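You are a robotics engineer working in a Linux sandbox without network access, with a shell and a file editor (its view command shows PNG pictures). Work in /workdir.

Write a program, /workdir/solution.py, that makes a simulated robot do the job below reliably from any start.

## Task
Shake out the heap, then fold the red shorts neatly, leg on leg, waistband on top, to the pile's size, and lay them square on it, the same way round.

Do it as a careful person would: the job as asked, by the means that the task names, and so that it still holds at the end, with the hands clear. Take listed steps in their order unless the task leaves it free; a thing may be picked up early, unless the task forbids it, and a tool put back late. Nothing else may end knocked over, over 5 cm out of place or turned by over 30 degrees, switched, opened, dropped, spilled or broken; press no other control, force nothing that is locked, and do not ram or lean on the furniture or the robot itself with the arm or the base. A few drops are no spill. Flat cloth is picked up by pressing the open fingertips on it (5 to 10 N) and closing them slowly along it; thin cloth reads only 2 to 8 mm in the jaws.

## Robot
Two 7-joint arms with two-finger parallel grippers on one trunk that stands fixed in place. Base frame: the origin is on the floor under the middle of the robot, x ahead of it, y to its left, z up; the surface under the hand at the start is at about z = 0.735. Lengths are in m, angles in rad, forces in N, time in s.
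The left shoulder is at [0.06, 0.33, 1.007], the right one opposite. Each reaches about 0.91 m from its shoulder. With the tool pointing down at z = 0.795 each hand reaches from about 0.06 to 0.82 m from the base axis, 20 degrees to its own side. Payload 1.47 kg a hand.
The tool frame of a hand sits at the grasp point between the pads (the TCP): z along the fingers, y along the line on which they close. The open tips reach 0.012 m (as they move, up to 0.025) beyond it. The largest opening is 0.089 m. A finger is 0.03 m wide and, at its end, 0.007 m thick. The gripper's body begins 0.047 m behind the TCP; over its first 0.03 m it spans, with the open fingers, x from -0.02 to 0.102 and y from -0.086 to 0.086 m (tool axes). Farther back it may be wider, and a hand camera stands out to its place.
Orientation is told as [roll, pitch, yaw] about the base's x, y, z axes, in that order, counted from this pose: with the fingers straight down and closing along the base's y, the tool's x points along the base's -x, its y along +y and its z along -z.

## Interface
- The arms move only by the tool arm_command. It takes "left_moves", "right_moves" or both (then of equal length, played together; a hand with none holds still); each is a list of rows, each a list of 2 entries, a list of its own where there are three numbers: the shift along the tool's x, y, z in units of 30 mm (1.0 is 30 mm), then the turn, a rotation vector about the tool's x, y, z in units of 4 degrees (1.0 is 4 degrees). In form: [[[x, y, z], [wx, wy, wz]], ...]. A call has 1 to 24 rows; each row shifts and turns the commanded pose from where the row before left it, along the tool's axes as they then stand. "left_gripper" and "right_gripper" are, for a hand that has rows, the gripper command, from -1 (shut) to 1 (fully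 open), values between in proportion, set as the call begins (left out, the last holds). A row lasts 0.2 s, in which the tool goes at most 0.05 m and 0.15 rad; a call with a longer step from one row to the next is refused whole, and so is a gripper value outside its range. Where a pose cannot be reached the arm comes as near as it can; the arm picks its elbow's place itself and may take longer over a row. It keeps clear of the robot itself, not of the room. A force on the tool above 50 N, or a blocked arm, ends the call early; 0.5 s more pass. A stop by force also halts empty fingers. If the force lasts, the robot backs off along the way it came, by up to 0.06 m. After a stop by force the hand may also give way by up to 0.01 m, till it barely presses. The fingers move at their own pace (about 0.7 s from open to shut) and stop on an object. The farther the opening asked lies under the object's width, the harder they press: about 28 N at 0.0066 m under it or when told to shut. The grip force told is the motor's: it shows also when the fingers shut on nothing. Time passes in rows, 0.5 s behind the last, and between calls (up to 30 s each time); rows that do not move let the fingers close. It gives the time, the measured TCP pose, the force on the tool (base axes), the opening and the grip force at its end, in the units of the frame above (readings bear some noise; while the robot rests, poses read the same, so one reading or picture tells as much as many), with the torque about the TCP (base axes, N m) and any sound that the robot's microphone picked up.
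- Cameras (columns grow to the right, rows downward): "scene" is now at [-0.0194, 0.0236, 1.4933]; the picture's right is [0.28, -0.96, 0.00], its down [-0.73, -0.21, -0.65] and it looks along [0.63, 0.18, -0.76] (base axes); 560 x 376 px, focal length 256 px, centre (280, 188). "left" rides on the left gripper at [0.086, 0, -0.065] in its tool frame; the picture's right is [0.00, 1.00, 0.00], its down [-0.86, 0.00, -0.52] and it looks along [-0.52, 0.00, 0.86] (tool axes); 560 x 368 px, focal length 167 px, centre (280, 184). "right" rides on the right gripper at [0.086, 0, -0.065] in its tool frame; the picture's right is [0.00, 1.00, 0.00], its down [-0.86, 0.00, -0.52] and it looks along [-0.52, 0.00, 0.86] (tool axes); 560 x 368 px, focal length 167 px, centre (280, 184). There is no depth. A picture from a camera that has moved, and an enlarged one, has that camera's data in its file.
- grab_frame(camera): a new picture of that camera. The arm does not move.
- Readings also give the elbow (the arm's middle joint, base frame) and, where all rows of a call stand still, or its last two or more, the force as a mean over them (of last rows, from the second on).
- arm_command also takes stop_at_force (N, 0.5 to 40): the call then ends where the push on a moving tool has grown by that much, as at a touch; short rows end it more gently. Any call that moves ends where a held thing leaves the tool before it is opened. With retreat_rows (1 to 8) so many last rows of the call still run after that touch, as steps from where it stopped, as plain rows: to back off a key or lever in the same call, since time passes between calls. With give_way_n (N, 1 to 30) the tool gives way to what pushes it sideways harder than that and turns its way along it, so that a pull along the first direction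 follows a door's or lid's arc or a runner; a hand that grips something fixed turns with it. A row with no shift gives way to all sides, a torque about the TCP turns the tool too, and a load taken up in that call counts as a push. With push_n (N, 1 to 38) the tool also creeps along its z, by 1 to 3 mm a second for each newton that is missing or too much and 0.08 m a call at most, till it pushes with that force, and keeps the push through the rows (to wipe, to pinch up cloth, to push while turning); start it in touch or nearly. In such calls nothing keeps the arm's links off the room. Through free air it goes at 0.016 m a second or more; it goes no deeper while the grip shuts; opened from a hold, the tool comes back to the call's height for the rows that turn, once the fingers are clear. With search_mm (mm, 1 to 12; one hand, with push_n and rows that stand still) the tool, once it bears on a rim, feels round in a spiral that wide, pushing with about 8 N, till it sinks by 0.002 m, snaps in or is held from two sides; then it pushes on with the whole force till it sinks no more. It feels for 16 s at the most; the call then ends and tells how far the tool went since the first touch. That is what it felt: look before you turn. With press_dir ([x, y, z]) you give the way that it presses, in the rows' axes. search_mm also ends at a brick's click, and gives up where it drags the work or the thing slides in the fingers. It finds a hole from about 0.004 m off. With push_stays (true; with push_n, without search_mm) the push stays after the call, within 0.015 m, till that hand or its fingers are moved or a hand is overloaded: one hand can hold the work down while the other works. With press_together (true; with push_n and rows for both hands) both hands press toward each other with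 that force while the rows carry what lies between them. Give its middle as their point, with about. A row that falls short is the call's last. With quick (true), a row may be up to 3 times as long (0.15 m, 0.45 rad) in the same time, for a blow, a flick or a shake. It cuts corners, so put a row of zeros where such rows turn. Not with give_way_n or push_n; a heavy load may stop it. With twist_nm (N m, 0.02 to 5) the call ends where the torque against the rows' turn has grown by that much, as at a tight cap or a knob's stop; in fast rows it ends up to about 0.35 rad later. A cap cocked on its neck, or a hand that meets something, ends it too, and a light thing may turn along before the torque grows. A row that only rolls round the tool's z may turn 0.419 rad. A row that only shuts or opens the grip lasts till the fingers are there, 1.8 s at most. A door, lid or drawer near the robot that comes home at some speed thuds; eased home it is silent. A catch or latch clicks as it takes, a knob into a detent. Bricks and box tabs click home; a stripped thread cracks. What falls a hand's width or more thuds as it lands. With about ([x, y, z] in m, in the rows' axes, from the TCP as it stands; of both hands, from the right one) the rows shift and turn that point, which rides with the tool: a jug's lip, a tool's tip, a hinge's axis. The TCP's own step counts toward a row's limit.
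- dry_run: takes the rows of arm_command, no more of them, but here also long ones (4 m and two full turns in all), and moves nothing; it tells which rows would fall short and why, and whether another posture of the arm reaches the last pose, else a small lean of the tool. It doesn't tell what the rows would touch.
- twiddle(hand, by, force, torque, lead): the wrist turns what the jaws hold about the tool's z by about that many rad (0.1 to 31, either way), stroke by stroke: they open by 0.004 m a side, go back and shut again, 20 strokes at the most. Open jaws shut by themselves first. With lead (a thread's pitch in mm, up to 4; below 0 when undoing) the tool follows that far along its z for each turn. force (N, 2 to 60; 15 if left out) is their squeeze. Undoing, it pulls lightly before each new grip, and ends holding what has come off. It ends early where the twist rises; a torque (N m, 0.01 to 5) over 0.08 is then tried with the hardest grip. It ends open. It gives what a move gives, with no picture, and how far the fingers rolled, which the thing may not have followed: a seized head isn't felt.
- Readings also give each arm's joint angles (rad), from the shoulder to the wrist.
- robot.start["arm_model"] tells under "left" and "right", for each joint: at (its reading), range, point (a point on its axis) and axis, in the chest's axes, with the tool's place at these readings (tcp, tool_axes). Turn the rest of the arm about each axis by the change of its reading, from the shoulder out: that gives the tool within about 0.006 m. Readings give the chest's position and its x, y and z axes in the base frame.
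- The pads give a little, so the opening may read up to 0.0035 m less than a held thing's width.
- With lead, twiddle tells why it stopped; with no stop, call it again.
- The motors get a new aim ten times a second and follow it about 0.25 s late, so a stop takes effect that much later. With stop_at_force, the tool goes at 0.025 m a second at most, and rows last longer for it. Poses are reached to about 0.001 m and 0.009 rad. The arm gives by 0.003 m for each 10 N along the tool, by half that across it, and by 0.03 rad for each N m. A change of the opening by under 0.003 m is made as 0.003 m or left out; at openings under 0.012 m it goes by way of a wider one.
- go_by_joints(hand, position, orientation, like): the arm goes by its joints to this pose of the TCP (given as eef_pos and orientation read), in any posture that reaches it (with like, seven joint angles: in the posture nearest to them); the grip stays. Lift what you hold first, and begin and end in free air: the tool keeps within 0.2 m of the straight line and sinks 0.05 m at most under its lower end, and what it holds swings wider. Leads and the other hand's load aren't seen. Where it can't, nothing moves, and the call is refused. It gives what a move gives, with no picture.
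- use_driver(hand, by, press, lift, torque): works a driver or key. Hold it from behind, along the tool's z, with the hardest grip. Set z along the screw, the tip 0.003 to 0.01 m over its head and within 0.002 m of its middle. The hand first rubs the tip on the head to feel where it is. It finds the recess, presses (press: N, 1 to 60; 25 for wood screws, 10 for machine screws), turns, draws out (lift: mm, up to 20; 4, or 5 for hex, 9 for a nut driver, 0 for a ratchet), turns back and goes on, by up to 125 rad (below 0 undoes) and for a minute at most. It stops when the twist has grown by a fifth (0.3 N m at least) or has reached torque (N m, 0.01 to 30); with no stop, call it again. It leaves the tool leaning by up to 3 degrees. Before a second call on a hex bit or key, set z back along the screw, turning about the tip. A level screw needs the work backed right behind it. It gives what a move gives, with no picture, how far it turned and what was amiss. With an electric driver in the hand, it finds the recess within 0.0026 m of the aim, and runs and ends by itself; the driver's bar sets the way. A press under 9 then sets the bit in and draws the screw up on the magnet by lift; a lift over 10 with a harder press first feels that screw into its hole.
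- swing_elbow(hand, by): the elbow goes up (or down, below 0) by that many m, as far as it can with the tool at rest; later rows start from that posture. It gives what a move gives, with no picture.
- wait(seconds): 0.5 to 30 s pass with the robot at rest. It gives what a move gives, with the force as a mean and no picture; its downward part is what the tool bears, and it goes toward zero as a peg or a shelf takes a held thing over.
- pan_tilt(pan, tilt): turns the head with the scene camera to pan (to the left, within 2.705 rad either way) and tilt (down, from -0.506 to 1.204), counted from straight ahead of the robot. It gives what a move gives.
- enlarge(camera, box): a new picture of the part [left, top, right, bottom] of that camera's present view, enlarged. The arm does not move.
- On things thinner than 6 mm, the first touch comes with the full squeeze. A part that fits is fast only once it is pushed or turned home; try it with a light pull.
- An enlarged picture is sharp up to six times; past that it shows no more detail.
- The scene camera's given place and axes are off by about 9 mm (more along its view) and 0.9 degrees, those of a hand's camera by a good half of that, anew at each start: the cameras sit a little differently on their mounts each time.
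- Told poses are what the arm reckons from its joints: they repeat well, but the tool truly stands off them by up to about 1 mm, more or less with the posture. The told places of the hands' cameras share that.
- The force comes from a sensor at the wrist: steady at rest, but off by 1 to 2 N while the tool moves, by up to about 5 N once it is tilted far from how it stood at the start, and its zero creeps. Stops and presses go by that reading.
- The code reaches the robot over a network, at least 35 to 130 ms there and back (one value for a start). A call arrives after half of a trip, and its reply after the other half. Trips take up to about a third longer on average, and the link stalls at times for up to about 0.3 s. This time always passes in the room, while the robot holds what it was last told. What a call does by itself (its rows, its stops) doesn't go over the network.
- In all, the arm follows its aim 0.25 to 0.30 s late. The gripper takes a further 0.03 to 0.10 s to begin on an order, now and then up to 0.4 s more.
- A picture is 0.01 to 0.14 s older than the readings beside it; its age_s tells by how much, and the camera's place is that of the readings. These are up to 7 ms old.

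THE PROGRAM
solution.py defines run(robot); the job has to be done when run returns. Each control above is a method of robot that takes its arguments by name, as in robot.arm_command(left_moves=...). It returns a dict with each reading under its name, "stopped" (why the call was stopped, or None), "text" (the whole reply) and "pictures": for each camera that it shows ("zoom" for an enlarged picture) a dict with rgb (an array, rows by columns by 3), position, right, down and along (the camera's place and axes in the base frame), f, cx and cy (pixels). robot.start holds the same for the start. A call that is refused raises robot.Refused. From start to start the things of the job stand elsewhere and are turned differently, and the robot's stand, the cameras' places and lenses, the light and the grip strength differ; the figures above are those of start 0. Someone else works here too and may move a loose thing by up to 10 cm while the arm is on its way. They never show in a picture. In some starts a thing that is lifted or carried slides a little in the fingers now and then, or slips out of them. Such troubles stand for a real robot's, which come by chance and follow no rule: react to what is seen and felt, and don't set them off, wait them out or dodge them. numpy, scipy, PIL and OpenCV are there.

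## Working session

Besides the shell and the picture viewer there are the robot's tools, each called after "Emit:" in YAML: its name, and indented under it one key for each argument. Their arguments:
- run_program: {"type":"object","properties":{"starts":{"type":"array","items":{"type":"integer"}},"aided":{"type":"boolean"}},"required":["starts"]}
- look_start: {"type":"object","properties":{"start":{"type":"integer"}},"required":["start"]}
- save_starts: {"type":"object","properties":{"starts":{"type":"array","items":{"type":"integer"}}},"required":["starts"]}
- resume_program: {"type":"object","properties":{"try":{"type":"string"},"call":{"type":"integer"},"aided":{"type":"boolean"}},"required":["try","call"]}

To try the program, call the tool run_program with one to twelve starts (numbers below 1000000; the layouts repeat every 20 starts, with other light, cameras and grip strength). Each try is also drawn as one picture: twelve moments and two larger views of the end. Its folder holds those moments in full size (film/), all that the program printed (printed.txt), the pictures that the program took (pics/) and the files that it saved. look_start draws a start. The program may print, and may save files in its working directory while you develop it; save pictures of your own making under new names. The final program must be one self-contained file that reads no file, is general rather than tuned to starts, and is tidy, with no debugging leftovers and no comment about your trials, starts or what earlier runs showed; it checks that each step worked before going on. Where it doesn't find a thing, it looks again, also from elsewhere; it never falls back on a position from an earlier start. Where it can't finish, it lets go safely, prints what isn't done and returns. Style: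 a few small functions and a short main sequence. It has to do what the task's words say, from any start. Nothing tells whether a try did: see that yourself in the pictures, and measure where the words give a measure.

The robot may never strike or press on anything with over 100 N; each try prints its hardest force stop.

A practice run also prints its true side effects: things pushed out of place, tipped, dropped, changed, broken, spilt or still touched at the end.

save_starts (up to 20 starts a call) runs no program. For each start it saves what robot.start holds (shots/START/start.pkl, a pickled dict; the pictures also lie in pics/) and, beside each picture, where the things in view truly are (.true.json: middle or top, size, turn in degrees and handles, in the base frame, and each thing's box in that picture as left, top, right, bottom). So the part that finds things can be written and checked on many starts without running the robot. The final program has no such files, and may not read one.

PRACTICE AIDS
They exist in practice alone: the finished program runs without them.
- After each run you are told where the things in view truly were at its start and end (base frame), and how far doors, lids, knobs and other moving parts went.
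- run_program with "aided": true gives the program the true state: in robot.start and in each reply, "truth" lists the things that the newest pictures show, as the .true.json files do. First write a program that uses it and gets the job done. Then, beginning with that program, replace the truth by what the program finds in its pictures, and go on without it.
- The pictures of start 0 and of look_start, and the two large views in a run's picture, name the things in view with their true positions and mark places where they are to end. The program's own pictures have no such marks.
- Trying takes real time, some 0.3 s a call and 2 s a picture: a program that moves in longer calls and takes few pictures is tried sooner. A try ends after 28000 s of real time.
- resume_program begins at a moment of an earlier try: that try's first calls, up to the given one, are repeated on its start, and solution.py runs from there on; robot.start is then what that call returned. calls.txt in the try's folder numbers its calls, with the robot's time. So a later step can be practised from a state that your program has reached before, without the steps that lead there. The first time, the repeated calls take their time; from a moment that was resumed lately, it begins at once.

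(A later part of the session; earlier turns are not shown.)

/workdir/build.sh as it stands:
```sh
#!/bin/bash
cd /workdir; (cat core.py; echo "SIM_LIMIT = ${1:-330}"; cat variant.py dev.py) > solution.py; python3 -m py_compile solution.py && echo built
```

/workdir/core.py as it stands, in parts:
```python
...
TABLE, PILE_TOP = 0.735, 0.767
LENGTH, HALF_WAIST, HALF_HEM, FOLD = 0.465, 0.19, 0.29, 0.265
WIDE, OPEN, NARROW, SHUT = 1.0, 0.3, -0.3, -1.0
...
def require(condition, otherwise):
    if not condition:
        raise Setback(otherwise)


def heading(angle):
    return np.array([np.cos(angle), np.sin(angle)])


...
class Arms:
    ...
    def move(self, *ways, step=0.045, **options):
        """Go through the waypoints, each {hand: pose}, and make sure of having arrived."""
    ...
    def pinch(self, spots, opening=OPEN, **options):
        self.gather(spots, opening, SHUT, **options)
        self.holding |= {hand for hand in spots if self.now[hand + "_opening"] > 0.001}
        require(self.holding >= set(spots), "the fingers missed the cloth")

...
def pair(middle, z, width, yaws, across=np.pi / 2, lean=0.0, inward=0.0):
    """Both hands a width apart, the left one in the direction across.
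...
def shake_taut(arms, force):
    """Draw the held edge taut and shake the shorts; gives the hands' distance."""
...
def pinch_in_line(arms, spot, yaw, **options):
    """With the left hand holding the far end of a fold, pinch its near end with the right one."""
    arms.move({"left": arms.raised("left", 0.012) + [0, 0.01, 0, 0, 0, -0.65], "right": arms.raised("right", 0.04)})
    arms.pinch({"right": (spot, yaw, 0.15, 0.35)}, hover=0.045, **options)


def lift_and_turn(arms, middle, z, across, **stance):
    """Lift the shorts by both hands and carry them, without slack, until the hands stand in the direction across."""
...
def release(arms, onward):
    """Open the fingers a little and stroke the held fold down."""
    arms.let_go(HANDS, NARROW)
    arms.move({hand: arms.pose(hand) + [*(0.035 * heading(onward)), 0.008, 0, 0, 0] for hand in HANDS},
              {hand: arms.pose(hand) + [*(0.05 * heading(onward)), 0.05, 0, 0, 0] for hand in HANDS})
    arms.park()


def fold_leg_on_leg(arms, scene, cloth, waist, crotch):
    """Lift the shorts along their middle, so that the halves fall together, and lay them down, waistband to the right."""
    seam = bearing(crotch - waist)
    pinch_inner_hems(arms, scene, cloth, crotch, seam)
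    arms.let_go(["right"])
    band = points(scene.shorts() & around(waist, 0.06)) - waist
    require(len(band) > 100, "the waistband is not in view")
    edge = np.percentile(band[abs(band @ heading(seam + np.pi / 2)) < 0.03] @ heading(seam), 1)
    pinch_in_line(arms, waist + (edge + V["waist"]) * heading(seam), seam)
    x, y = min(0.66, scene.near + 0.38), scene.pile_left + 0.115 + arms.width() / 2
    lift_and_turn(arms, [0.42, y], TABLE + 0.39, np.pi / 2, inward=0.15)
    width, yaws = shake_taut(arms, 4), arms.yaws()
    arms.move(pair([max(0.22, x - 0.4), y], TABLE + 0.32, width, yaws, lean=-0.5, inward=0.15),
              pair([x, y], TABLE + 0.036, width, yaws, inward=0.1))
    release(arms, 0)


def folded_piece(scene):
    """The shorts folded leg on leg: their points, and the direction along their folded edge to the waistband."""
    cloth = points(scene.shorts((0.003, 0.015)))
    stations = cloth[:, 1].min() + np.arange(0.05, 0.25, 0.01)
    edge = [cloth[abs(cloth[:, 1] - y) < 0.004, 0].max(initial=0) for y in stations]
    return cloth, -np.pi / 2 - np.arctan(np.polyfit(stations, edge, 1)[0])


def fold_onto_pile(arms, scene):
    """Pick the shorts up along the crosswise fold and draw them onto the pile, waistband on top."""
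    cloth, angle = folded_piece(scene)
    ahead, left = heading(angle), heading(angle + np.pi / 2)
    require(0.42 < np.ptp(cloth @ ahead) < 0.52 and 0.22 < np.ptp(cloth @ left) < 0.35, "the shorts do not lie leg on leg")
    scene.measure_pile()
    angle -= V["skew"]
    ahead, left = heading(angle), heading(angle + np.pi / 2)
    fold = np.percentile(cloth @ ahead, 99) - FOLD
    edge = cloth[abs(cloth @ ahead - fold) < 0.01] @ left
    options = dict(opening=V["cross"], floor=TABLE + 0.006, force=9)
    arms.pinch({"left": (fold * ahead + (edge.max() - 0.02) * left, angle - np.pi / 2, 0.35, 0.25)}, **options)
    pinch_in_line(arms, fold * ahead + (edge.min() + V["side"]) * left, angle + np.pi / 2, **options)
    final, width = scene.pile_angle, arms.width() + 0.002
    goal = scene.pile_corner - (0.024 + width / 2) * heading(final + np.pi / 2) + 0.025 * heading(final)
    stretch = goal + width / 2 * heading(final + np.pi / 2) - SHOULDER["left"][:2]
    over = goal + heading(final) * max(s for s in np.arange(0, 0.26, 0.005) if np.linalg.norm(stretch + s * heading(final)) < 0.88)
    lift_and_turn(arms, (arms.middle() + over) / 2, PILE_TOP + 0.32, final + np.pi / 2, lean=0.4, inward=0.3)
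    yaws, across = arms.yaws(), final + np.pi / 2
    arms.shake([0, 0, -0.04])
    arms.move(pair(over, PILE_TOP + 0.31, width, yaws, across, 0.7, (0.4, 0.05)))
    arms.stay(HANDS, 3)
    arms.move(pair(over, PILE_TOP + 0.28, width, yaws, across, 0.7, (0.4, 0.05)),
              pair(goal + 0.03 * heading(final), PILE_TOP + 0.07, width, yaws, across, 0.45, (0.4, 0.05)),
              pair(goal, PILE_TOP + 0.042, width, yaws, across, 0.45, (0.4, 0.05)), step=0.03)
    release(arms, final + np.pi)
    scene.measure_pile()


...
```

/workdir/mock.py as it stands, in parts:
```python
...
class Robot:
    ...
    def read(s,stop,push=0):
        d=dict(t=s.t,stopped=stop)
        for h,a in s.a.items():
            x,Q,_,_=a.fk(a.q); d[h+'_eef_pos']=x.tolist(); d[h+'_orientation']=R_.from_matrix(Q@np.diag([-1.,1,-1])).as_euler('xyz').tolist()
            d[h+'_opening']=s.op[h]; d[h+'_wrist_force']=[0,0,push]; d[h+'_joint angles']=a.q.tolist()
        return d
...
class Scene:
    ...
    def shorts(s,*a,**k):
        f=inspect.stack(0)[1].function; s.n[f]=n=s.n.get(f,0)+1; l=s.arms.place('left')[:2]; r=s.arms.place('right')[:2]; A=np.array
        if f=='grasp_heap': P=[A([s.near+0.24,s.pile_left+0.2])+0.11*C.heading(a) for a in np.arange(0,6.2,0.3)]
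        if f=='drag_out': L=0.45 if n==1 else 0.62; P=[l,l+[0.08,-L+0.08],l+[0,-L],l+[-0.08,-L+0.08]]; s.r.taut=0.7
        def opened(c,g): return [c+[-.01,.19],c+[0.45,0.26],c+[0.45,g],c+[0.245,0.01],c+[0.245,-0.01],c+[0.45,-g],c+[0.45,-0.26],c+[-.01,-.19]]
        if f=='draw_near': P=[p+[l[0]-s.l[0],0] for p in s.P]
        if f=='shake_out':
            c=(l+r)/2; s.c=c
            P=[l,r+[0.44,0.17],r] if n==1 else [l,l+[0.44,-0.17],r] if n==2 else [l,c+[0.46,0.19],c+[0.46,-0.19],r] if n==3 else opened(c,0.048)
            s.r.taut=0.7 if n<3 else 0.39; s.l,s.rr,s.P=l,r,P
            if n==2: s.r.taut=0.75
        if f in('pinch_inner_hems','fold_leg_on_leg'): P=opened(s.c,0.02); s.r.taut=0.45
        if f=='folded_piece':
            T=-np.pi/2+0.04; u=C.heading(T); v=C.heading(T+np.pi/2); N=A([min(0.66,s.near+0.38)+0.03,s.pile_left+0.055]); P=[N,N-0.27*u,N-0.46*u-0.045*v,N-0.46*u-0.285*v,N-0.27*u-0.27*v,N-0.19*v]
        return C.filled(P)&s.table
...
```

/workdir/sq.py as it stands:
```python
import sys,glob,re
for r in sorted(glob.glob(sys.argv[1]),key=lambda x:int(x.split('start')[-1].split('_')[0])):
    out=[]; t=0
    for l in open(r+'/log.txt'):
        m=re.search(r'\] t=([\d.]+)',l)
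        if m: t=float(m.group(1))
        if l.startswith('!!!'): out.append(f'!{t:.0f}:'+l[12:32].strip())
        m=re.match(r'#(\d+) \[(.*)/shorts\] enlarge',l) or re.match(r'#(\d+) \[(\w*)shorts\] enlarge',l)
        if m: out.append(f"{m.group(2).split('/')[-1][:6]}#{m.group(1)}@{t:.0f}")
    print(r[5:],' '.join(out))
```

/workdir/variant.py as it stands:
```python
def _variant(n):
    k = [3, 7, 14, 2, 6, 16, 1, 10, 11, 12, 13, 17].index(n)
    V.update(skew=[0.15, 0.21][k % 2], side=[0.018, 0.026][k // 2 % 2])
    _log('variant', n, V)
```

```bash
cd /workdir && python3 - <<'E'
s=open('core.py').read()
def rep(a,b):
    global s
    assert s.count(a)==1,(s.count(a),a); s=s.replace(a,b)
rep('''    x, y = min(0.66, scene.near + 0.38), scene.pile_left + 0.115 + arms.width() / 2
    lift_and_turn(arms, [0.42, y], TABLE + 0.39, np.pi / 2, inward=0.15)
    width, yaws = shake_taut(arms, 4), arms.yaws()
    arms.move(pair([max(0.22, x - 0.4), y], TABLE + 0.32, width, yaws, lean=-0.5, inward=0.15),
              pair([x, y], TABLE + 0.036, width, yaws, inward=0.1))
    release(arms, 0)
''','''    across = np.pi / 2 + SLANT
    end = np.array([min(0.68, scene.near + 0.4), scene.pile_left + 0.115 + arms.width() / 2])
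    lift_and_turn(arms, end - 0.24 * heading(SLANT), TABLE + 0.39, across, inward=0.15)
    width, yaws = shake_taut(arms, 4), arms.yaws()
    arms.move(pair(end - min(0.4, end[0] - 0.25) * heading(SLANT), TABLE + 0.32, width, yaws, across, -0.5, 0.15),
              pair(end, TABLE + 0.036, width, yaws, across, inward=0.1))
    release(arms, SLANT)
''')
rep('''    stations = cloth[:, 1].min() + np.arange(0.05, 0.25, 0.01)
    edge = [cloth[abs(cloth[:, 1] - y) < 0.004, 0].max(initial=0) for y in stations]
    return cloth, -np.pi / 2 - np.arctan(np.polyfit(stations, edge, 1)[0])
''','''    along, across = cloth @ heading(SLANT - np.pi / 2), cloth @ heading(SLANT)
    require(0.42 < np.ptp(along) < 0.53 and 0.22 < np.ptp(across) < 0.35, "the shorts do not lie leg on leg")
    stations = np.arange(along.min() + 0.04, along.max() - 0.03, 0.01)
    edge = [across[abs(along - station) < 0.004].max() for station in stations]
    return cloth, SLANT - np.pi / 2 + np.arctan(np.polyfit(stations, edge, 1)[0])
''')
rep('''    ahead, left = heading(angle), heading(angle + np.pi / 2)
    require(0.42 < np.ptp(cloth @ ahead) < 0.52 and 0.22 < np.ptp(cloth @ left) < 0.35, "the shorts do not lie leg on leg")
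''','')
rep("LENGTH, HALF_WAIST, HALF_HEM, FOLD = 0.465, 0.19, 0.29, 0.265","FOLD, SLANT = 0.265, 0.2")
rep("angle - np.pi / 2, 0.35, 0.25)","angle - np.pi / 2, 0.5, 0.25)")
rep("angle + np.pi / 2, **options)","angle + np.pi / 2, **options)")
rep('''arms.pinch({"right": (spot, yaw, 0.15, 0.35)}''','''arms.pinch({"right": (spot, yaw, 0.3, 0.35)}''')
open('core.py','w').write(s)
s=open('mock.py').read()
s=s.replace("N=A([min(0.66,s.near+0.38)+0.03,s.pile_left+0.055])","N=A([min(0.68,s.near+0.4)+0.075,s.pile_left+0.06])").replace("T=-np.pi/2+0.04","T=-np.pi/2+0.17")
open('mock.py','w').write(s)
E
(python3 mock.py 0 1 2 3 4 5 6 7 8 9 > m0.txt 2>&1 &  python3 mock.py 10 11 12 13 14 15 16 17 18 19 > m1.txt 2>&1; wait); cat m0.txt m1.txt | cut -c1-230; python3 mock.py 6 | tail -22 | cut -c1-300
```

```text
0 done 237
1 done 237
2 done 233
3 done 237
4 done 243
5 done 240
6 done 236
7 BAD 164.6 pinch_inner_hems/pinch/gather {'err': 0.0, 'arm': 0.244, 'body': 0.169, 'low': 0.043, 'wall': 0.057, 'dq': 0.165} l[0.7, 0.03, 0.77, -0.0, 0.05, -0.0] q[0.5, 1.0, -0.0, 1.0, -0.0, 1.0, 0.5]
7 BAD 171.4 fold_leg_on_leg/pinch_in_line {'err': 0.0, 'arm': 0.261, 'body': 0.169, 'low': 0.04, 'wall': 0.057, 'dq': 0.133} l[0.7, 0.04, 0.78, -0.0, 0.05, -0.65] q[0.1, 0.9, 0.3, 1.4, 0.6, 0.7, -0.2] r[0.28, -0.15, 0.82, 1.57, -0
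7 BAD 176.6 pinch_in_line/pinch/gather {'err': 0.0, 'arm': 0.172, 'body': 0.165, 'low': 0.04, 'wall': 0.057, 'dq': 0.19} r[0.32, 0.03, 0.77, -0.0, 0.35, -0.0] q[1.0, 0.2, -0.1, 2.4, -0.8, 0.4, 1.8]
7 BAD 185.4 fold_leg_on_leg/lift_and_turn {'err': 0.0, 'arm': 0.191, 'body': 0.173, 'low': 0.047, 'wall': 0.057, 'dq': 0.288} l[0.33, 0.22, 1.12, 1.74, 0.03, -0.15] q[0.1, -0.7, 0.1, 2.2, 0.2, 1.6, 2.0] r[0.41, -0.14, 1.12, 1.74, 
7 done 240
8 done 233
9 done 233
10 done 241
11 done 236
12 BAD 233.4 fold_onto_pile {'err': 0.006, 'arm': 0.071, 'body': 0.16, 'low': 0.076, 'wall': 0.161, 'dq': 0.199} l[0.44, -0.28, 0.81, -1.26, 0.56, -0.22] q[1.2, 0.8, -0.2, 1.5, -0.7, 0.4, 0.4] r[0.53, -0.51, 0.81, 1.86, 0.41, 0.2]
12 BAD 235.2 fold_onto_pile/release {'err': 0.013, 'arm': 0.072, 'body': 0.118, 'low': 0.084, 'wall': 0.416, 'dq': 0.185} l[0.4, -0.29, 0.86, -1.26, 0.56, -0.22] q[1.3, 0.7, -0.1, 1.6, -0.7, 0.6, 0.4] r[0.48, -0.52, 0.86, 1.85, 0.
12 done 240
13 BAD 230.0 fold_onto_pile {'err': 0.007, 'arm': 0.071, 'body': 0.135, 'low': 0.077, 'wall': 0.192, 'dq': 0.1} l[0.4, -0.25, 0.81, -1.19, 0.56, -0.21] q[1.2, 0.7, -0.2, 1.7, -0.8, 0.4, 0.6] r[0.49, -0.47, 0.81, 1.87, 0.35, 0.22] 
13 BAD 231.8 fold_onto_pile/release {'err': 0.014, 'arm': 0.075, 'body': 0.096, 'low': 0.085, 'wall': 0.443, 'dq': 0.146} l[0.36, -0.26, 0.86, -1.19, 0.56, -0.21] q[1.3, 0.6, -0.1, 1.7, -0.8, 0.6, 0.6] r[0.44, -0.49, 0.86, 1.87, 0
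13 done 237
14 done 240
15 done 237
16 done 234
17 done 236
18 done 239
19 done 235
6     188.4 fold_leg_on_leg/release {'err': 0.0, 'arm': 0.302, 'body': 0.44, 'low': 0.031, 'wall': 0.185, 'dq': 0.181} l[0.69, 0.53, 0.82, 1.74, 0.02, -0.1] q[-0.3, 0.8, 0.0, 1.3, 0.1, 1.1, 1.4] r[0.77, 0.12, 0.82, 1.74, 0.7, 0.55] q[0.5, 1.2, 0.1, 1.1, 0.2, 0.0, -1.4]
6     193.8 fold_leg_on_leg/release/park {'err': 0.0, 'arm': 0.307, 'body': 0.283, 'low': 0.106, 'wall': 0.185, 'dq': 0.207} l[0.4, 0.63, 1.02, 0.0, -0.0, 0.0] q[-0.7, -0.1, -0.0, 2.0, -0.0, 1.2, -0.7] r[0.4, -0.63, 1.02, -0.0, -0.0, -0.0] q[-0.7, -0.1, -0.1, 2.0, -0.0, 1.2, -0.7]
6     199.2 fold_onto_pile/pinch/gather {'err': 0.0, 'arm': 0.54, 'body': 0.338, 'low': 0.174, 'wall': 0.221, 'dq': 0.088} l[0.66, 0.37, 0.88, -2.45, -0.21, -0.08] q[-0.1, 0.7, 0.0, 1.2, 0.0, 1.4, -2.5]
6     200.8 fold_onto_pile/pinch/gather {'err': 0.0, 'arm': 0.54, 'body': 0.34, 'low': 0.069, 'wall': 0.178, 'dq': 0.125} l[0.7, 0.33, 0.78, -2.77, -0.23, -0.09] q[-0.0, 1.0, 0.0, 1.0, 0.1, 1.3, -2.8]
6     202.6 fold_onto_pile/pinch/gather/stay {'err': 0.0, 'arm': 0.54, 'body': 0.34, 'low': 0.069, 'wall': 0.178, 'dq': 0.004} l[0.7, 0.33, 0.78, -2.77, -0.23, -0.09] q[-0.0, 1.0, 0.0, 1.0, 0.1, 1.3, -2.8]
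6     203.4 fold_onto_pile/pinch/gather/stay {'err': 0.0, 'arm': 0.54, 'body': 0.34, 'low': 0.069, 'wall': 0.178, 'dq': 0.0} l[0.7, 0.33, 0.78, -2.77, -0.23, -0.09] q[-0.0, 1.0, 0.0, 1.0, 0.1, 1.3, -2.8]
6     204.2 fold_onto_pile/pinch/gather/stay {'err': 0.0, 'arm': 0.54, 'body': 0.34, 'low': 0.069, 'wall': 0.178, 'dq': 0.0} l[0.7, 0.33, 0.78, -2.77, -0.23, -0.09] q[-0.0, 1.0, 0.0, 1.0, 0.1, 1.3, -2.8]
6     206.0 fold_onto_pile/pinch_in_line {'err': 0.002, 'arm': 0.54, 'body': 0.342, 'low': 0.045, 'wall': 0.178, 'dq': 0.229} l[0.7, 0.34, 0.79, -2.76, -0.11, -0.71] q[-0.6, 1.1, 0.6, 1.1, 0.1, 1.3, -3.0] r[0.4, -0.63, 1.06, -0.0, -0.0, -0.0] q[-0.7, -0.1, -0.0, 1.9, -0.0, 1.4, -0.7]
6     211.4 pinch_in_line/pinch/gather {'err': 0.0, 'arm': 0.056, 'body': 0.181, 'low': 0.045, 'wall': 0.209, 'dq': 0.339} r[0.45, 0.31, 0.78, 0.1, 0.4, 0.04] q[1.1, 1.1, -0.1, 0.9, -0.4, 0.9, 1.2]
6     213.2 pinch_in_line/pinch/gather/stay {'err': 0.0, 'arm': 0.066, 'body': 0.181, 'low': 0.045, 'wall': 0.209, 'dq': 0.003} r[0.45, 0.31, 0.78, 0.1, 0.4, 0.04] q[1.1, 1.1, -0.1, 0.9, -0.3, 0.9, 1.2]
6     214.0 pinch_in_line/pinch/gather/stay {'err': 0.0, 'arm': 0.066, 'body': 0.181, 'low': 0.045, 'wall': 0.209, 'dq': 0.0} r[0.45, 0.31, 0.78, 0.1, 0.4, 0.04] q[1.1, 1.1, -0.1, 0.9, -0.3, 0.9, 1.2]
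6     214.8 pinch_in_line/pinch/gather/stay {'err': 0.0, 'arm': 0.066, 'body': 0.181, 'low': 0.045, 'wall': 0.209, 'dq': 0.0} r[0.45, 0.31, 0.78, 0.1, 0.4, 0.04] q[1.1, 1.1, -0.1, 0.9, -0.3, 0.9, 1.2]
6     220.2 fold_onto_pile/lift_and_turn {'err': 0.001, 'arm': 0.085, 'body': 0.188, 'low': 0.05, 'wall': 0.209, 'dq': 0.211} l[0.63, 0.24, 1.08, -1.19, 0.35, -0.3] q[0.0, 0.0, 0.0, 1.8, 0.3, 0.9, -1.3] r[0.65, 0.01, 1.08, 1.67, 0.35, 0.37] q[0.4, 0.4, 0.0, 1.4, 0.2, 0.9, -1.3]
6     221.4 fold_onto_pile/lift_and_turn {'err': 0.0, 'arm': 0.082, 'body': 0.351, 'low': 0.357, 'wall': 0.252, 'dq': 0.123} l[0.61, 0.22, 1.09, -1.03, 0.47, -0.18] q[0.1, -0.1, 0.0, 2.0, 0.1, 0.8, -0.9] r[0.68, -0.01, 1.09, 1.84, 0.3, 0.4] q[0.4, 0.4, 0.0, 1.3, 0.3, 1.0, -1.5]
6     223.6 fold_onto_pile/shake {'err': 0.0, 'arm': 0.082, 'body': 0.329, 'low': 0.319, 'wall': 0.252, 'dq': 0.114} l[0.61, 0.22, 1.09, -1.03, 0.47, -0.18] q[0.2, -0.1, -0.0, 2.0, 0.1, 0.8, -0.9] r[0.68, -0.01, 1.09, 1.84, 0.3, 0.4] q[0.4, 0.4, 0.0, 1.3, 0.3, 1.0, -1.5]
6     225.4 fold_onto_pile {'err': 0.0, 'arm': 0.079, 'body': 0.352, 'low': 0.332, 'wall': 0.203, 'dq': 0.147} l[0.68, -0.0, 1.08, -1.03, 0.78, -0.19] q[0.5, 0.3, -0.0, 1.7, -0.5, 0.4, -0.2] r[0.75, -0.24, 1.08, 1.84, 0.66, 0.24] q[0.1, 0.3, 0.0, 1.6, 0.3, 0.5, -1.9]
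6     226.6 fold_onto_pile/stay {'err': 0.0, 'arm': 0.08, 'body': 0.409, 'low': 0.332, 'wall': 0.203, 'dq': 0.008} l[0.68, -0.0, 1.08, -1.03, 0.78, -0.19] q[0.6, 0.3, -0.1, 1.7, -0.5, 0.4, -0.2] r[0.75, -0.24, 1.08, 1.84, 0.66, 0.24] q[0.1, 0.3, 0.0, 1.6, 0.3, 0.5, -1.9]
6     230.2 fold_onto_pile {'err': 0.0, 'arm': 0.065, 'body': 0.206, 'low': 0.087, 'wall': 0.203, 'dq': 0.092} l[0.44, -0.07, 0.81, -1.03, 0.41, -0.12] q[0.9, 0.4, -0.1, 2.2, -0.7, 0.3, 0.5] r[0.51, -0.31, 0.81, 1.84, 0.25, 0.16] q[0.0, 0.1, 0.0, 2.5, 0.5, 0.3, -2.3]
6     231.0 fold_onto_pile/release/let_go/stay {'err': 0.0, 'arm': 0.065, 'body': 0.206, 'low': 0.087, 'wall': 0.42, 'dq': 0.002} l[0.44, -0.07, 0.81, -1.03, 0.41, -0.12] q[0.9, 0.4, -0.1, 2.2, -0.7, 0.3, 0.5] r[0.51, -0.31, 0.81, 1.84, 0.25, 0.16] q[0.0, 0.1, 0.0, 2.5, 0.5, 0.3, -2.3]
6     232.0 fold_onto_pile/release {'err': 0.0, 'arm': 0.065, 'body': 0.166, 'low': 0.095, 'wall': 0.454, 'dq': 0.175} l[0.39, -0.09, 0.86, -1.03, 0.41, -0.12] q[1.0, 0.2, -0.0, 2.3, -0.6, 0.4, 0.5] r[0.46, -0.32, 0.86, 1.84, 0.25, 0.16] q[0.0, -0.2, -0.0, 2.7, 0.4, 0.4, -2.2]
6     236.4 fold_onto_pile/release/park {'err': 0.0, 'arm': 0.065, 'body': 0.169, 'low': 0.178, 'wall': 0.469, 'dq': 0.141} l[0.4, 0.63, 1.02, 0.0, -0.0, 0.0] q[-0.6, -0.1, -0.1, 2.0, -0.0, 1.2, -0.7] r[0.4, -0.63, 1.02, -0.0, -0.0, -0.0] q[-0.7, -0.1, -0.0, 2.0, -0.0, 1.2, -0.7]
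6 done 236
```

```bash
cd /workdir && sed -i 's/min(0.68, scene.near + 0.4)/min(0.66, scene.near + 0.39)/' core.py && python3 mock.py 6 7 | cut -c1-100 && cp core.py core_013.py && ./build.sh 330
```

```text
6 done 236
7 BAD 164.6 pinch_inner_hems/pinch/gather {'err': 0.0, 'arm': 0.244, 'body': 0.169, 'low': 0.043, 'w
7 BAD 171.4 fold_leg_on_leg/pinch_in_line {'err': 0.0, 'arm': 0.261, 'body': 0.169, 'low': 0.04, 'wa
7 BAD 176.6 pinch_in_line/pinch/gather {'err': 0.0, 'arm': 0.172, 'body': 0.165, 'low': 0.04, 'wall'
7 BAD 185.4 fold_leg_on_leg/lift_and_turn {'err': 0.0, 'arm': 0.191, 'body': 0.172, 'low': 0.047, 'w
7 done 239
built
```

Emit:
run_program:
  starts: [3,7,14,2,6,16,1,10,11,12,13,17]
  aided: true

```text
start 3: the program ran to its end; ended at 230 s after 105 calls; force stops 0; side effects: none; picture: runs/013_start3/film.png
truly, at the start (base frame, m): red football shorts middle [0.529, 0.051, 0.768], its own corners (two of the hem, then the upper outer ends) [[0.58, 0.041, 0.736], [0.575, 0.159, 0.736], [0.466, 0.173, 0.739], [0.439, 0.024, 0.738]], the middle of its top edge [0.51, 0.128, 0.736], 18% lying open; folded red shorts middle [0.543, -0.327, 0.759], turned -110.0 degrees; folded red shorts middle [0.548, -0.313, 0.743], turned -113.0 degrees
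truly, at the end (base frame, m): red football shorts middle [0.554, -0.305, 0.776], its own corners (two of the hem, then the upper outer ends) [[0.511, -0.461, 0.769], [0.566, -0.482, 0.769], [0.666, -0.41, 0.745], [0.696, -0.372, 0.785]], the middle of its top edge [0.735, -0.227, 0.756], 33% lying open; folded red shorts middle [0.543, -0.327, 0.759], turned -110.0 degrees; folded red shorts middle [0.548, -0.313, 0.743], turned -113.0 degrees
truly, parts that move: light switch rocker turns from -7 (shut) to 7 (open) degrees: 7 at the start, 7 to 7 on the way, 7 at the end
returned at 230.0

start 7: the program ran to its end; ended at 331 s after 139 calls; force stops 0; side effects: shorts is still touched; picture: runs/013_start7/film.png
truly, at the start (base frame, m): red football shorts middle [0.431, 0.019, 0.768], its own corners (two of the hem, then the upper outer ends) [[0.38, 0.029, 0.736], [0.385, -0.089, 0.736], [0.494, -0.103, 0.739], [0.521, 0.046, 0.738]], the middle of its top edge [0.45, -0.058, 0.736], 18% lying open; folded red shorts middle [0.463, -0.397, 0.759], turned -99.0 degrees; folded red shorts middle [0.458, -0.388, 0.743], turned -101.0 degrees
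truly, at the end (base frame, m): red football shorts middle [0.452, 0.031, 0.743], its own corners (two of the hem, then the upper outer ends) [[0.677, 0.285, 0.747], [0.682, -0.222, 0.741], [0.271, -0.163, 0.761], [0.299, 0.179, 0.768]], the middle of its top edge [0.328, 0.006, 0.748], 82% lying open; folded red shorts middle [0.463, -0.397, 0.759], turned -99.0 degrees; folded red shorts middle [0.458, -0.388, 0.743], turned -101.0 degrees; towel middle [0.697, 0.418, 0.753], its own corners [[0.735, 0.457, 0.736], [0.778, 0.349, 0.736], [0.717, 0.304, 0.736], [0.624, 0.479, 0.736]], 30% lying open
truly, parts that move: light switch rocker turns from -7 (shut) to 7 (open) degrees: 7 at the start, 7 to 7 on the way, 7 at the end
Starting over: the cloth slipped from the fingers
time limit

start 14: the program ran to its end; ended at 288 s after 133 calls; force stops 0; side effects: none; picture: runs/013_start14/film.png
truly, at the start (base frame, m): red football shorts middle [0.529, 0.051, 0.768], its own corners (two of the hem, then the upper outer ends) [[0.58, 0.042, 0.736], [0.575, 0.159, 0.736], [0.466, 0.173, 0.739], [0.439, 0.024, 0.738]], the middle of its top edge [0.51, 0.128, 0.736], 18% lying open; folded red shorts middle [0.626, -0.384, 0.759], turned -88.0 degrees; folded red shorts middle [0.619, -0.385, 0.743], turned -90.0 degrees
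truly, at the end (base frame, m): red football shorts middle [0.616, -0.363, 0.778], its own corners (two of the hem, then the upper outer ends) [[0.621, -0.496, 0.768], [0.656, -0.532, 0.778], [0.777, -0.405, 0.74], [0.767, -0.384, 0.788]], the middle of its top edge [0.77, -0.214, 0.77], 33% lying open; folded red shorts middle [0.626, -0.384, 0.759], turned -88.0 degrees; folded red shorts middle [0.619, -0.385, 0.743], turned -90.0 degrees
truly, parts that move: light switch rocker turns from -7 (shut) to 7 (open) degrees: 7 at the start, 7 to 7 on the way, 7 at the end
returned at 288.1

start 2: the program ran to its end; ended at 279 s after 129 calls; force stops 0; side effects: none; picture: runs/013_start2/film.png
truly, at the start (base frame, m): red football shorts middle [0.481, 0.219, 0.768], its own corners (two of the hem, then the upper outer ends) [[0.43, 0.229, 0.736], [0.435, 0.111, 0.736], [0.544, 0.097, 0.739], [0.571, 0.246, 0.738]], the middle of its top edge [0.5, 0.142, 0.736], 18% lying open; folded red shorts middle [0.451, -0.158, 0.759], turned -86.0 degrees; folded red shorts middle [0.444, -0.158, 0.743], turned -88.0 degrees
truly, at the end (base frame, m): red football shorts middle [0.437, -0.136, 0.777], its own corners (two of the hem, then the upper outer ends) [[0.472, -0.281, 0.77], [0.434, -0.277, 0.769], [0.587, -0.16, 0.793], [0.602, -0.17, 0.763]], the middle of its top edge [0.598, 0.006, 0.757], 33% lying open; towel middle [0.747, 0.618, 0.753], its own corners [[0.785, 0.657, 0.736], [0.828, 0.549, 0.736], [0.767, 0.504, 0.736], [0.673, 0.679, 0.736]], 30% lying open
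truly, parts that move: light switch rocker turns from -7 (shut) to 7 (open) degrees: 7 at the start, 7 to 7 on the way, 7 at the end
Starting over: the cloth slipped from the fingers
returned at 279.2

start 6: the program ran to its end; ended at 331 s after 145 calls; force stops 0; side effects: shorts is still touched; picture: runs/013_start6/film.png
truly, at the start (base frame, m): red football shorts middle [0.581, 0.219, 0.768], its own corners (two of the hem, then the upper outer ends) [[0.53, 0.229, 0.736], [0.535, 0.111, 0.736], [0.644, 0.097, 0.739], [0.671, 0.247, 0.738]], the middle of its top edge [0.6, 0.142, 0.736], 18% lying open; folded red shorts middle [0.581, -0.174, 0.759], turned -74.0 degrees; folded red shorts middle [0.572, -0.167, 0.743], turned -76.0 degrees
truly, at the end (base frame, m): red football shorts middle [0.572, 0.264, 0.742], its own corners (two of the hem, then the upper outer ends) [[0.383, 0.461, 0.762], [0.385, 0.472, 0.749], [0.565, 0.03, 0.74], [0.576, 0.037, 0.759]], the middle of its top edge [0.74, 0.07, 0.757], 47% lying open; towel middle [0.847, 0.618, 0.753], its own corners [[0.885, 0.657, 0.736], [0.928, 0.549, 0.736], [0.867, 0.504, 0.736], [0.773, 0.679, 0.736]], 30% lying open; folded red shorts middle [0.572, -0.167, 0.743], turned -76.0 degrees; folded red shorts middle [0.581, -0.174, 0.759], turned -74.0 degrees
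truly, parts that move: light switch rocker turns from -7 (shut) to 7 (open) degrees: 7 at the start, 7 to 7 on the way, 7 at the end
time limit

start 16: the program ran to its end; ended at 330 s after 144 calls; force stops 0; side effects: shorts is still touched; picture: runs/013_start16/film.png
truly, at the start (base frame, m): red football shorts middle [0.529, 0.151, 0.768], its own corners (two of the hem, then the upper outer ends) [[0.58, 0.142, 0.736], [0.575, 0.259, 0.736], [0.466, 0.273, 0.739], [0.439, 0.124, 0.738]], the middle of its top edge [0.51, 0.228, 0.736], 18% lying open; folded red shorts middle [0.552, -0.176, 0.759], turned -92.0 degrees; folded red shorts middle [0.544, -0.174, 0.743], turned -95.0 degrees
truly, at the end (base frame, m): red football shorts middle [0.404, 0.285, 0.747], its own corners (two of the hem, then the upper outer ends) [[0.362, 0.443, 0.755], [0.324, -0.051, 0.789], [0.582, 0.287, 0.736], [0.331, 0.515, 0.752]], the middle of its top edge [0.45, 0.43, 0.736], 42% lying open; folded red shorts middle [0.552, -0.176, 0.759], turned -92.0 degrees; folded red shorts middle [0.544, -0.174, 0.743], turned -95.0 degrees; towel middle [0.797, 0.568, 0.753], its own corners [[0.835, 0.607, 0.736], [0.878, 0.499, 0.736], [0.817, 0.454, 0.736], [0.724, 0.629, 0.736]], 30% lying open
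truly, parts that move: light switch rocker turns from -7 (shut) to 7 (open) degrees: 7 at the start, 7 to 7 on the way, 7 at the end
Starting over: the cloth slipped from the fingers
time limit

start 1: the program ran to its end; ended at 258 s after 117 calls; force stops 0; side effects: none; picture: runs/013_start1/film.png
truly, at the start (base frame, m): red football shorts middle [0.529, 0.051, 0.768], its own corners (two of the hem, then the upper outer ends) [[0.58, 0.042, 0.736], [0.575, 0.159, 0.736], [0.466, 0.173, 0.739], [0.439, 0.024, 0.738]], the middle of its top edge [0.51, 0.128, 0.736], 18% lying open; folded red shorts middle [0.579, -0.278, 0.759], turned -83.0 degrees; folded red shorts middle [0.572, -0.276, 0.743], turned -86.0 degrees
truly, at the end (base frame, m): red football shorts middle [0.576, -0.247, 0.779], its own corners (two of the hem, then the upper outer ends) [[0.569, -0.38, 0.768], [0.626, -0.393, 0.769], [0.735, -0.259, 0.749], [0.732, -0.223, 0.808]], the middle of its top edge [0.708, -0.085, 0.745], 33% lying open
truly, parts that move: light switch rocker turns from -7 (shut) to 7 (open) degrees: 7 at the start, 7 to 7 on the way, 7 at the end
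returned at 258.0

start 10: the program ran to its end; ended at 236 s after 114 calls; force stops 0; side effects: none; picture: runs/013_start10/film.png
truly, at the start (base frame, m): red football shorts middle [0.581, 0.019, 0.768], its own corners (two of the hem, then the upper outer ends) [[0.53, 0.029, 0.736], [0.535, -0.089, 0.736], [0.644, -0.103, 0.739], [0.671, 0.047, 0.738]], the middle of its top edge [0.6, -0.058, 0.736], 18% lying open; folded red shorts middle [0.664, -0.326, 0.759], turned -97.0 degrees; folded red shorts middle [0.657, -0.319, 0.743], turned -99.0 degrees
truly, at the end (base frame, m): red football shorts middle [0.671, -0.296, 0.781], its own corners (two of the hem, then the upper outer ends) [[0.604, -0.45, 0.768], [0.667, -0.45, 0.769], [0.759, -0.318, 0.774], [0.833, -0.336, 0.766]], the middle of its top edge [0.823, -0.165, 0.754], 31% lying open
truly, parts that move: light switch rocker turns from -7 (shut) to 7 (open) degrees: 7 at the start, 7 to 7 on the way, 7 at the end
returned at 235.9

start 11: the program ran to its end; ended at 332 s after 144 calls; force stops 0; side effects: shorts is still touched; picture: runs/013_start11/film.png
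truly, at the start (base frame, m): red football shorts middle [0.531, 0.119, 0.768], its own corners (two of the hem, then the upper outer ends) [[0.48, 0.129, 0.736], [0.485, 0.011, 0.736], [0.594, -0.003, 0.739], [0.621, 0.146, 0.738]], the middle of its top edge [0.55, 0.042, 0.736], 18% lying open; folded red shorts middle [0.62, -0.32, 0.759], turned -111.0 degrees; folded red shorts middle [0.626, -0.306, 0.743], turned -114.0 degrees
truly, at the end (base frame, m): red football shorts middle [0.636, -0.069, 0.953], its own corners (two of the hem, then the upper outer ends) [[0.537, -0.152, 0.923], [0.543, -0.176, 0.897], [0.596, -0.104, 0.79], [0.721, -0.098, 0.831]], the middle of its top edge [0.72, 0.018, 0.81], 11% lying open; folded red shorts middle [0.62, -0.32, 0.759], turned -111.0 degrees; folded red shorts middle [0.626, -0.306, 0.743], turned -114.0 degrees
truly, parts that move: light switch rocker turns from -7 (shut) to 7 (open) degrees: 7 at the start, 7 to 7 on the way, 7 at the end
time limit

start 12: the program ran to its end; ended at 275 s after 127 calls; force stops 0; side effects: none; picture: runs/013_start12/film.png
truly, at the start (base frame, m): red football shorts middle [0.529, 0.051, 0.768], its own corners (two of the hem, then the upper outer ends) [[0.58, 0.042, 0.736], [0.575, 0.159, 0.736], [0.466, 0.173, 0.739], [0.439, 0.024, 0.738]], the middle of its top edge [0.51, 0.128, 0.736], 18% lying open; folded red shorts middle [0.592, -0.368, 0.759], turned -70.0 degrees; folded red shorts middle [0.58, -0.358, 0.743], turned -73.0 degrees
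truly, at the end (base frame, m): red football shorts middle [0.586, -0.334, 0.78], its own corners (two of the hem, then the upper outer ends) [[0.643, -0.482, 0.769], [0.679, -0.464, 0.771], [0.725, -0.295, 0.751], [0.722, -0.277, 0.801]], the middle of its top edge [0.656, -0.132, 0.736], 33% lying open; folded red shorts middle [0.592, -0.368, 0.759], turned -70.0 degrees; folded red shorts middle [0.58, -0.358, 0.743], turned -73.0 degrees
truly, parts that move: light switch rocker turns from -7 (shut) to 7 (open) degrees: 7 at the start, 7 to 7 on the way, 7 at the end
returned at 274.9

start 13: the program ran to its end; ended at 258 s after 120 calls; force stops 0; side effects: none; picture: runs/013_start13/film.png
truly, at the start (base frame, m): red football shorts middle [0.529, 0.051, 0.768], its own corners (two of the hem, then the upper outer ends) [[0.58, 0.042, 0.736], [0.575, 0.159, 0.736], [0.466, 0.173, 0.739], [0.439, 0.024, 0.738]], the middle of its top edge [0.51, 0.128, 0.736], 18% lying open; folded red shorts middle [0.552, -0.335, 0.759], turned -69.0 degrees; folded red shorts middle [0.539, -0.325, 0.743], turned -72.0 degrees
truly, at the end (base frame, m): red football shorts middle [0.544, -0.307, 0.78], its own corners (two of the hem, then the upper outer ends) [[0.585, -0.434, 0.769], [0.624, -0.424, 0.77], [0.709, -0.297, 0.746], [0.701, -0.252, 0.799]], the middle of its top edge [0.641, -0.123, 0.743], 32% lying open; folded red shorts middle [0.552, -0.335, 0.759], turned -69.0 degrees; folded red shorts middle [0.539, -0.325, 0.743], turned -72.0 degrees
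returned at 257.7

start 17: the program ran to its end; ended at 331 s after 140 calls; force stops 0; side effects: shorts is still touched; picture: runs/013_start17/film.png
truly, at the start (base frame, m): red football shorts middle [0.581, 0.169, 0.768], its own corners (two of the hem, then the upper outer ends) [[0.53, 0.179, 0.736], [0.535, 0.061, 0.736], [0.644, 0.047, 0.739], [0.671, 0.197, 0.738]], the middle of its top edge [0.6, 0.092, 0.736], 18% lying open; folded red shorts middle [0.63, -0.277, 0.759], turned -74.0 degrees; folded red shorts middle [0.622, -0.269, 0.743], turned -77.0 degrees
truly, at the end (base frame, m): red football shorts middle [0.58, 0.181, 0.745], its own corners (two of the hem, then the upper outer ends) [[0.404, 0.376, 0.749], [0.447, 0.391, 0.753], [0.576, -0.024, 0.766], [0.594, -0.046, 0.741]], the middle of its top edge [0.728, -0.039, 0.741], 43% lying open; towel middle [0.847, 0.568, 0.753], its own corners [[0.885, 0.607, 0.736], [0.928, 0.499, 0.736], [0.867, 0.454, 0.736], [0.774, 0.629, 0.736]], 30% lying open; folded red shorts middle [0.622, -0.269, 0.743], turned -77.0 degrees; folded red shorts middle [0.63, -0.277, 0.759], turned -74.0 degrees
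time limit
```

```bash
cd /workdir; python3 sq.py 'runs/013*'; python3 st.py 'runs/013*' | grep -v "x_fold_onto_pile_shake"
```

```text
013_start1 grasp_#17@21 drag_o#23@39 drag_o#32@61 shake_#41@87 draw_n#43@89 shake_#53@118 draw_n#55@120 shake_#65@148 fold_l#75@166 folded#91@202
013_start2 grasp_#17@22 !34:the cloth slipped fr grasp_#23@39 drag_o#29@57 drag_o#38@79 shake_#47@102 shake_#57@128 shake_#69@158 pinch_#78@173 fold_l#85@182 folded#102@221
013_start3 grasp_#17@21 drag_o#23@39 drag_o#32@60 shake_#41@86 draw_n#43@88 shake_#53@115 fold_l#63@136 folded#79@169
013_start6 grasp_#16@18 drag_o#22@35 drag_o#31@55 shake_#40@79 drag_o#51@113 shake_#60@136 drag_o#71@165 drag_o#82@190 shake_#91@214 draw_n#93@215 shake_#103@245 draw_n#105@246 shake_#115@269 pinch_#124@286 fold_l#133@302
013_start7 grasp_#17@21 drag_o#23@41 drag_o#32@62 shake_#42@91 shake_#53@118 shake_#64@144 pinch_#76@169 fold_l#85@185 !204:the cloth slipped fr grasp_#100@225 drag_o#106@248 drag_o#115@270 shake_#125@295 shake_#136@322
013_start10 grasp_#17@19 drag_o#23@38 drag_o#32@64 shake_#41@88 draw_n#43@91 shake_#54@118 pinch_#63@135 fold_l#72@148 folded#89@184
013_start11 grasp_#17@22 drag_o#23@43 drag_o#32@65 shake_#41@90 drag_o#52@124 drag_o#61@147 shake_#70@170 draw_n#72@172 shake_#84@207 draw_n#86@208 shake_#96@231 pinch_#105@247 fold_l#113@261 folded#129@297
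013_start12 grasp_#17@24 drag_o#23@43 drag_o#32@66 shake_#41@90 draw_n#43@92 shake_#53@117 draw_n#55@120 shake_#67@149 pinch_#76@166 fold_l#85@181 folded#101@216
013_start13 grasp_#17@22 drag_o#23@39 drag_o#32@60 shake_#41@86 draw_n#43@88 shake_#53@113 draw_n#55@115 shake_#66@146 fold_l#76@164 folded#94@202
013_start14 grasp_#17@22 drag_o#23@41 drag_o#32@64 shake_#41@92 draw_n#43@94 shake_#53@124 draw_n#55@126 shake_#65@151 pinch_#76@175 pinch_#84@188 fold_l#91@197 folded#107@232
013_start16 grasp_#17@18 drag_o#23@35 drag_o#32@56 shake_#41@80 draw_n#43@82 shake_#55@114 pinch_#64@130 fold_l#73@142 folded#90@179 !218:the cloth slipped fr grasp_#109@239 drag_o#115@256 drag_o#124@277 drag_o#133@302 shake_#142@324
013_start17 grasp_#17@23 drag_o#23@44 drag_o#32@66 shake_#41@93 drag_o#53@125 drag_o#62@146 shake_#71@170 drag_o#83@203 drag_o#92@226 shake_#101@249 draw_n#103@250 shake_#113@275 pinch_#122@292 fold_l#129@305
013_start1 1 {'waist': 0.06, 'cross': 0.4, 'side': 0.026, 'skew': 0.15}
  folded_piece           w=199 H( 248,-150,  -8) h( 249,-175, -16) w( 135, 251, -24) W( 103, 246,  -3) n( -60, 276, -25) box v -67..258 u -187..275 top 0.783 op 0.0576 0.0579
  x_pinch_in_line_pinch  w=196 H( 225,-126, -16) h( 232,-157, -19) w( 144, 243, -27) W( 111, 235,  -6) n( -52, 262, -28) box v -58..237 u -154..260 top 0.791 op 0.0091 0.0072
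  x_fold_onto_pile_stay  w=198 H( 238, -28,-143) h( 257,  -8,-179) w( 140,   9,-285) W(  94, 115,-248) n( -13,  61,-261) box v -13..269 u -37..65 top 1.09 op 0.0051 0.0056
  x_release_let_go       w=196 H( 237,  88, -42) h( 256, 143, -41) w( 135, 266, -61) W(  99, 268,  -2) n( -41, 259, -65) box v -57..248 u -10..276 top 0.816 op 0.0312 0.0307
  FINAL(pile frame)      w=200 H( 259, 117,   1) h( 278, 172,   2) w( 159, 296, -18) W( 123, 298,  41) n( -17, 291, -22) box v -34..269 u 19..306 top 0.816 op 0.0579 0.0576
013_start2 2 {'waist': 0.06, 'cross': 0.4, 'side': 0.026, 'skew': 0.21}
  folded_piece           w=226 H( 278,-163, -11) h( 273,-162,  -2) w( 117, 261,   5) W( 122, 272, -21) n( -49, 268, -28) box v -55..278 u -204..274 top 0.779 op 0.0581 0.0581
  x_pinch_in_line_pinch  w=224 H( 258,-146, -13) h( 244,-141,  -3) w( 128, 251,  -0) W( 136, 266, -26) n( -35, 269, -33) box v -41..257 u -171..269 top 0.783 op 0.0041 0.0089
  x_fold_onto_pile_stay  w=226 H( 261, -11,-173) h( 249, -41,-158) w( 136,  60,-250) W( 151,  32,-280) n( -21,  56,-264) box v -17..271 u -35..71 top 1.083 op 0.0041 0.0056
  x_release_let_go       w=222 H( 259, 120, -42) h( 253,  82, -42) w( 138, 250, -20) W( 153, 257, -50) n( -20, 260, -60) box v -29..270 u -12..271 top 0.814 op 0.0311 0.0307
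  FINAL(pile frame)      w=200 H( 270, 154,   3) h( 266, 116,   2) w( 150, 269,  26) W( 160, 284,  -4) n( -17, 280, -10) box v -24..290 u -4..297 top 0.809 op 0.0581 0.0577
013_start3 3 {'waist': 0.06, 'cross': 0.4, 'side': 0.018, 'skew': 0.15}
  folded_piece           w=228 H( 281,-162, -20) h( 260,-181, -16) w( 157, 272, -28) W( 103, 277,  -3) n( -38, 265, -30) box v -53..292 u -199..272 top 0.766 op 0.0579 0.0582
  x_pinch_in_line_pinch  w=228 H( 247,-141, -13) h( 242,-177, -20) w( 168, 257, -34) W( 113, 260,  -7) n( -27, 257, -35) box v -42..243 u -186..257 top 0.779 op 0.0064 0.007
  x_fold_onto_pile_stay  w=230 H( 263,  -6,-164) h( 260,  18,-209) w( 153,  39,-265) W( 103,  79,-246) n( -30,  69,-232) box v -29..280 u -3..88 top 1.086 op 0.0061 0.0045
  x_release_let_go       w=231 H( 274, 126, -39) h( 274, 185, -39) w( 171, 253, -63) W( 123, 269, -24) n( -25, 252, -52) box v -36..275 u -9..256 top 0.806 op 0.0307 0.0304
  FINAL(pile frame)      w=200 H( 295, 155,   2) h( 296, 214,   2) w( 194, 283, -22) W( 148, 298,  18) n(  -1, 285, -11) box v -12..298 u 11..289 top 0.801 op 0.0579 0.0576
013_start10 10 {'waist': 0.06, 'cross': 0.4, 'side': 0.026, 'skew': 0.21}
  folded_piece           w=213 H( 274,-150,  -5) h( 266,-147, -22) w( 122, 282, -29) W( 107, 293,  -7) n( -63, 262, -19) box v -63..274 u -189..298 top 0.775 op 0.0577 0.0573
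  x_pinch_in_line_pinch  w=210 H( 245,-131,  -3) h( 245,-138, -26) w( 127, 276, -34) W( 117, 278,  -5) n( -53, 258, -17) box v -53..257 u -151..278 top 0.779 op 0.0047 0.007
  x_fold_onto_pile_stay  w=213 H( 256, -44,-143) h( 256,  -4,-163) w( 118,  14,-288) W( 117,  58,-261) n( -12, 113,-231) box v -7..262 u -44..120 top 1.09 op 0.0047 0.0062
  x_release_let_go       w=213 H( 269,  66, -42) h( 261, 128, -41) w( 118, 202, -36) W( 126, 278, -44) n( -42, 245, -56) box v -43..265 u -7..280 top 0.811 op 0.0304 0.0312
  FINAL(pile frame)      w=200 H( 289,  95,   1) h( 281, 157,   2) w( 139, 232,   7) W( 148, 308,  -1) n( -21, 277, -13) box v -21..285 u 22..310 top 0.81 op 0.0577 0.0585
013_start11 11 {'waist': 0.06, 'cross': 0.4, 'side': 0.018, 'skew': 0.15}
  folded_piece           w=205 H( 242,-166,  -8) h( 257,-176, -25) w( 127, 266, -26) W( 103, 254, -10) n( -69, 270, -22) box v -75..270 u -184..268 top 0.773 op 0.058 0.0573
  x_pinch_in_line_pinch  w=204 H( 215,-143, -12) h( 242,-160, -32) w( 148, 256, -33) W( 127, 245, -17) n( -47, 264, -26) box v -51..256 u -159..262 top 0.788 op 0.0047 0.0087
013_start12 12 {'waist': 0.06, 'cross': 0.4, 'side': 0.018, 'skew': 0.21}
  folded_piece           w=203 H( 261,-157, -17) h( 247,-167, -19) w( 109, 261, -29) W( 101, 247, -19) n( -83, 269, -22) box v -83..268 u -190..269 top 0.788 op 0.058 0.058
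  x_pinch_in_line_pinch  w=202 H( 235,-138,  -4) h( 225,-161, -20) w( 123, 255, -35) W( 119, 238, -26) n( -66, 256, -24) box v -66..248 u -154..256 top 0.786 op 0.006 0.006
  x_fold_onto_pile_stay  w=204 H( 257, -41,-147) h( 244, -24,-183) w( 120,  -8,-282) W(  93, 107,-242) n(   6,  94,-254) box v -4..268 u -41..91 top 1.083 op 0.0057 0.0047
  x_release_let_go       w=205 H( 262, 119, -39) h( 257, 159, -37) w( 113, 258, -58) W(  95, 262,  -7) n( -64, 247, -72) box v -65..255 u -1..274 top 0.816 op 0.0307 0.0304
  FINAL(pile frame)      w=200 H( 283, 148,   2) h( 278, 188,   4) w( 135, 289, -16) W( 117, 292,  34) n( -41, 280, -31) box v -43..268 u 17..305 top 0.816 op 0.0577 0.0577
013_start13 13 {'waist': 0.06, 'cross': 0.4, 'side': 0.026, 'skew': 0.15}
  folded_piece           w=204 H( 235,-155, -13) h( 244,-177, -16) w( 149, 246, -27) W( 108, 239,  -6) n( -43, 278, -29) box v -53..251 u -177..279 top 0.78 op 0.058 0.0575
  x_pinch_in_line_pinch  w=202 H( 218,-127, -18) h( 227,-157, -19) w( 163, 237, -32) W( 123, 230, -12) n( -29, 269, -34) box v -36..246 u -157..269 top 0.786 op 0.006 0.0076
  x_fold_onto_pile_stay  w=204 H( 240, -20,-146) h( 246, -16,-179) w( 155,  20,-289) W( 104,  90,-264) n(   1,  71,-272) box v 1..260 u -23..74 top 1.08 op 0.0053 0.006
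  x_release_let_go       w=205 H( 242, 107, -39) h( 246, 147, -38) w( 156, 271, -62) W( 110, 279,  -9) n( -31, 267, -65) box v -44..239 u -7..280 top 0.813 op 0.0313 0.0308
  FINAL(pile frame)      w=200 H( 263, 134,   2) h( 267, 174,   3) w( 179, 299, -21) W( 134, 308,  32) n(  -8, 298, -24) box v -21..259 u 19..308 top 0.812 op 0.058 0.058
013_start14 14 {'waist': 0.06, 'cross': 0.4, 'side': 0.026, 'skew': 0.15}
  folded_piece           w=224 H( 258,-166, -13) h( 282,-166, -22) w( 133, 282, -29) W( 119, 262,   3) n( -55, 260, -20) box v -55..291 u -194..286 top 0.769 op 0.058 0.0573
  x_pinch_in_line_pinch  w=223 H( 245,-148, -19) h( 275,-149, -22) w( 159, 266, -34) W( 141, 241,  -5) n( -31, 258, -26) box v -31..282 u -175..269 top 0.779 op 0.0064 0.0071
  x_fold_onto_pile_stay  w=224 H( 249, -17,-169) h( 276,  19,-174) w( 160,  40,-278) W( 130,  70,-230) n(  25, 123,-221) box v -10..283 u -19..128 top 1.089 op 0.0041 0.006
  x_release_let_go       w=225 H( 251, 101, -42) h( 288, 134, -32) w( 166, 260, -72) W( 143, 253, -23) n( -26, 260, -41) box v -29..267 u -16..276 top 0.811 op 0.0308 0.0312
  FINAL(pile frame)      w=200 H( 270, 130,   1) h( 307, 164,  11) w( 185, 289, -27) W( 163, 280,  21) n(  -6, 289,   3) box v -8..277 u 12..303 top 0.811 op 0.058 0.058
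013_start16 16 {'waist': 0.06, 'cross': 0.4, 'side': 0.018, 'skew': 0.21}
  folded_piece           w=221 H( 264,-140,  -7) h( 265,-165, -25) w( 127, 264, -23) W(  93, 257, -15) n( -70, 273, -29) box v -75..273 u -182..272 top 0.779 op 0.0581 0.0576
  x_pinch_in_line_pinch  w=219 H( 239,-117, -11) h( 239,-160, -25) w( 139, 266, -30) W( 110, 257, -22) n( -59, 271, -33) box v -59..243 u -157..271 top 0.789 op 0.0055 0.0079
```

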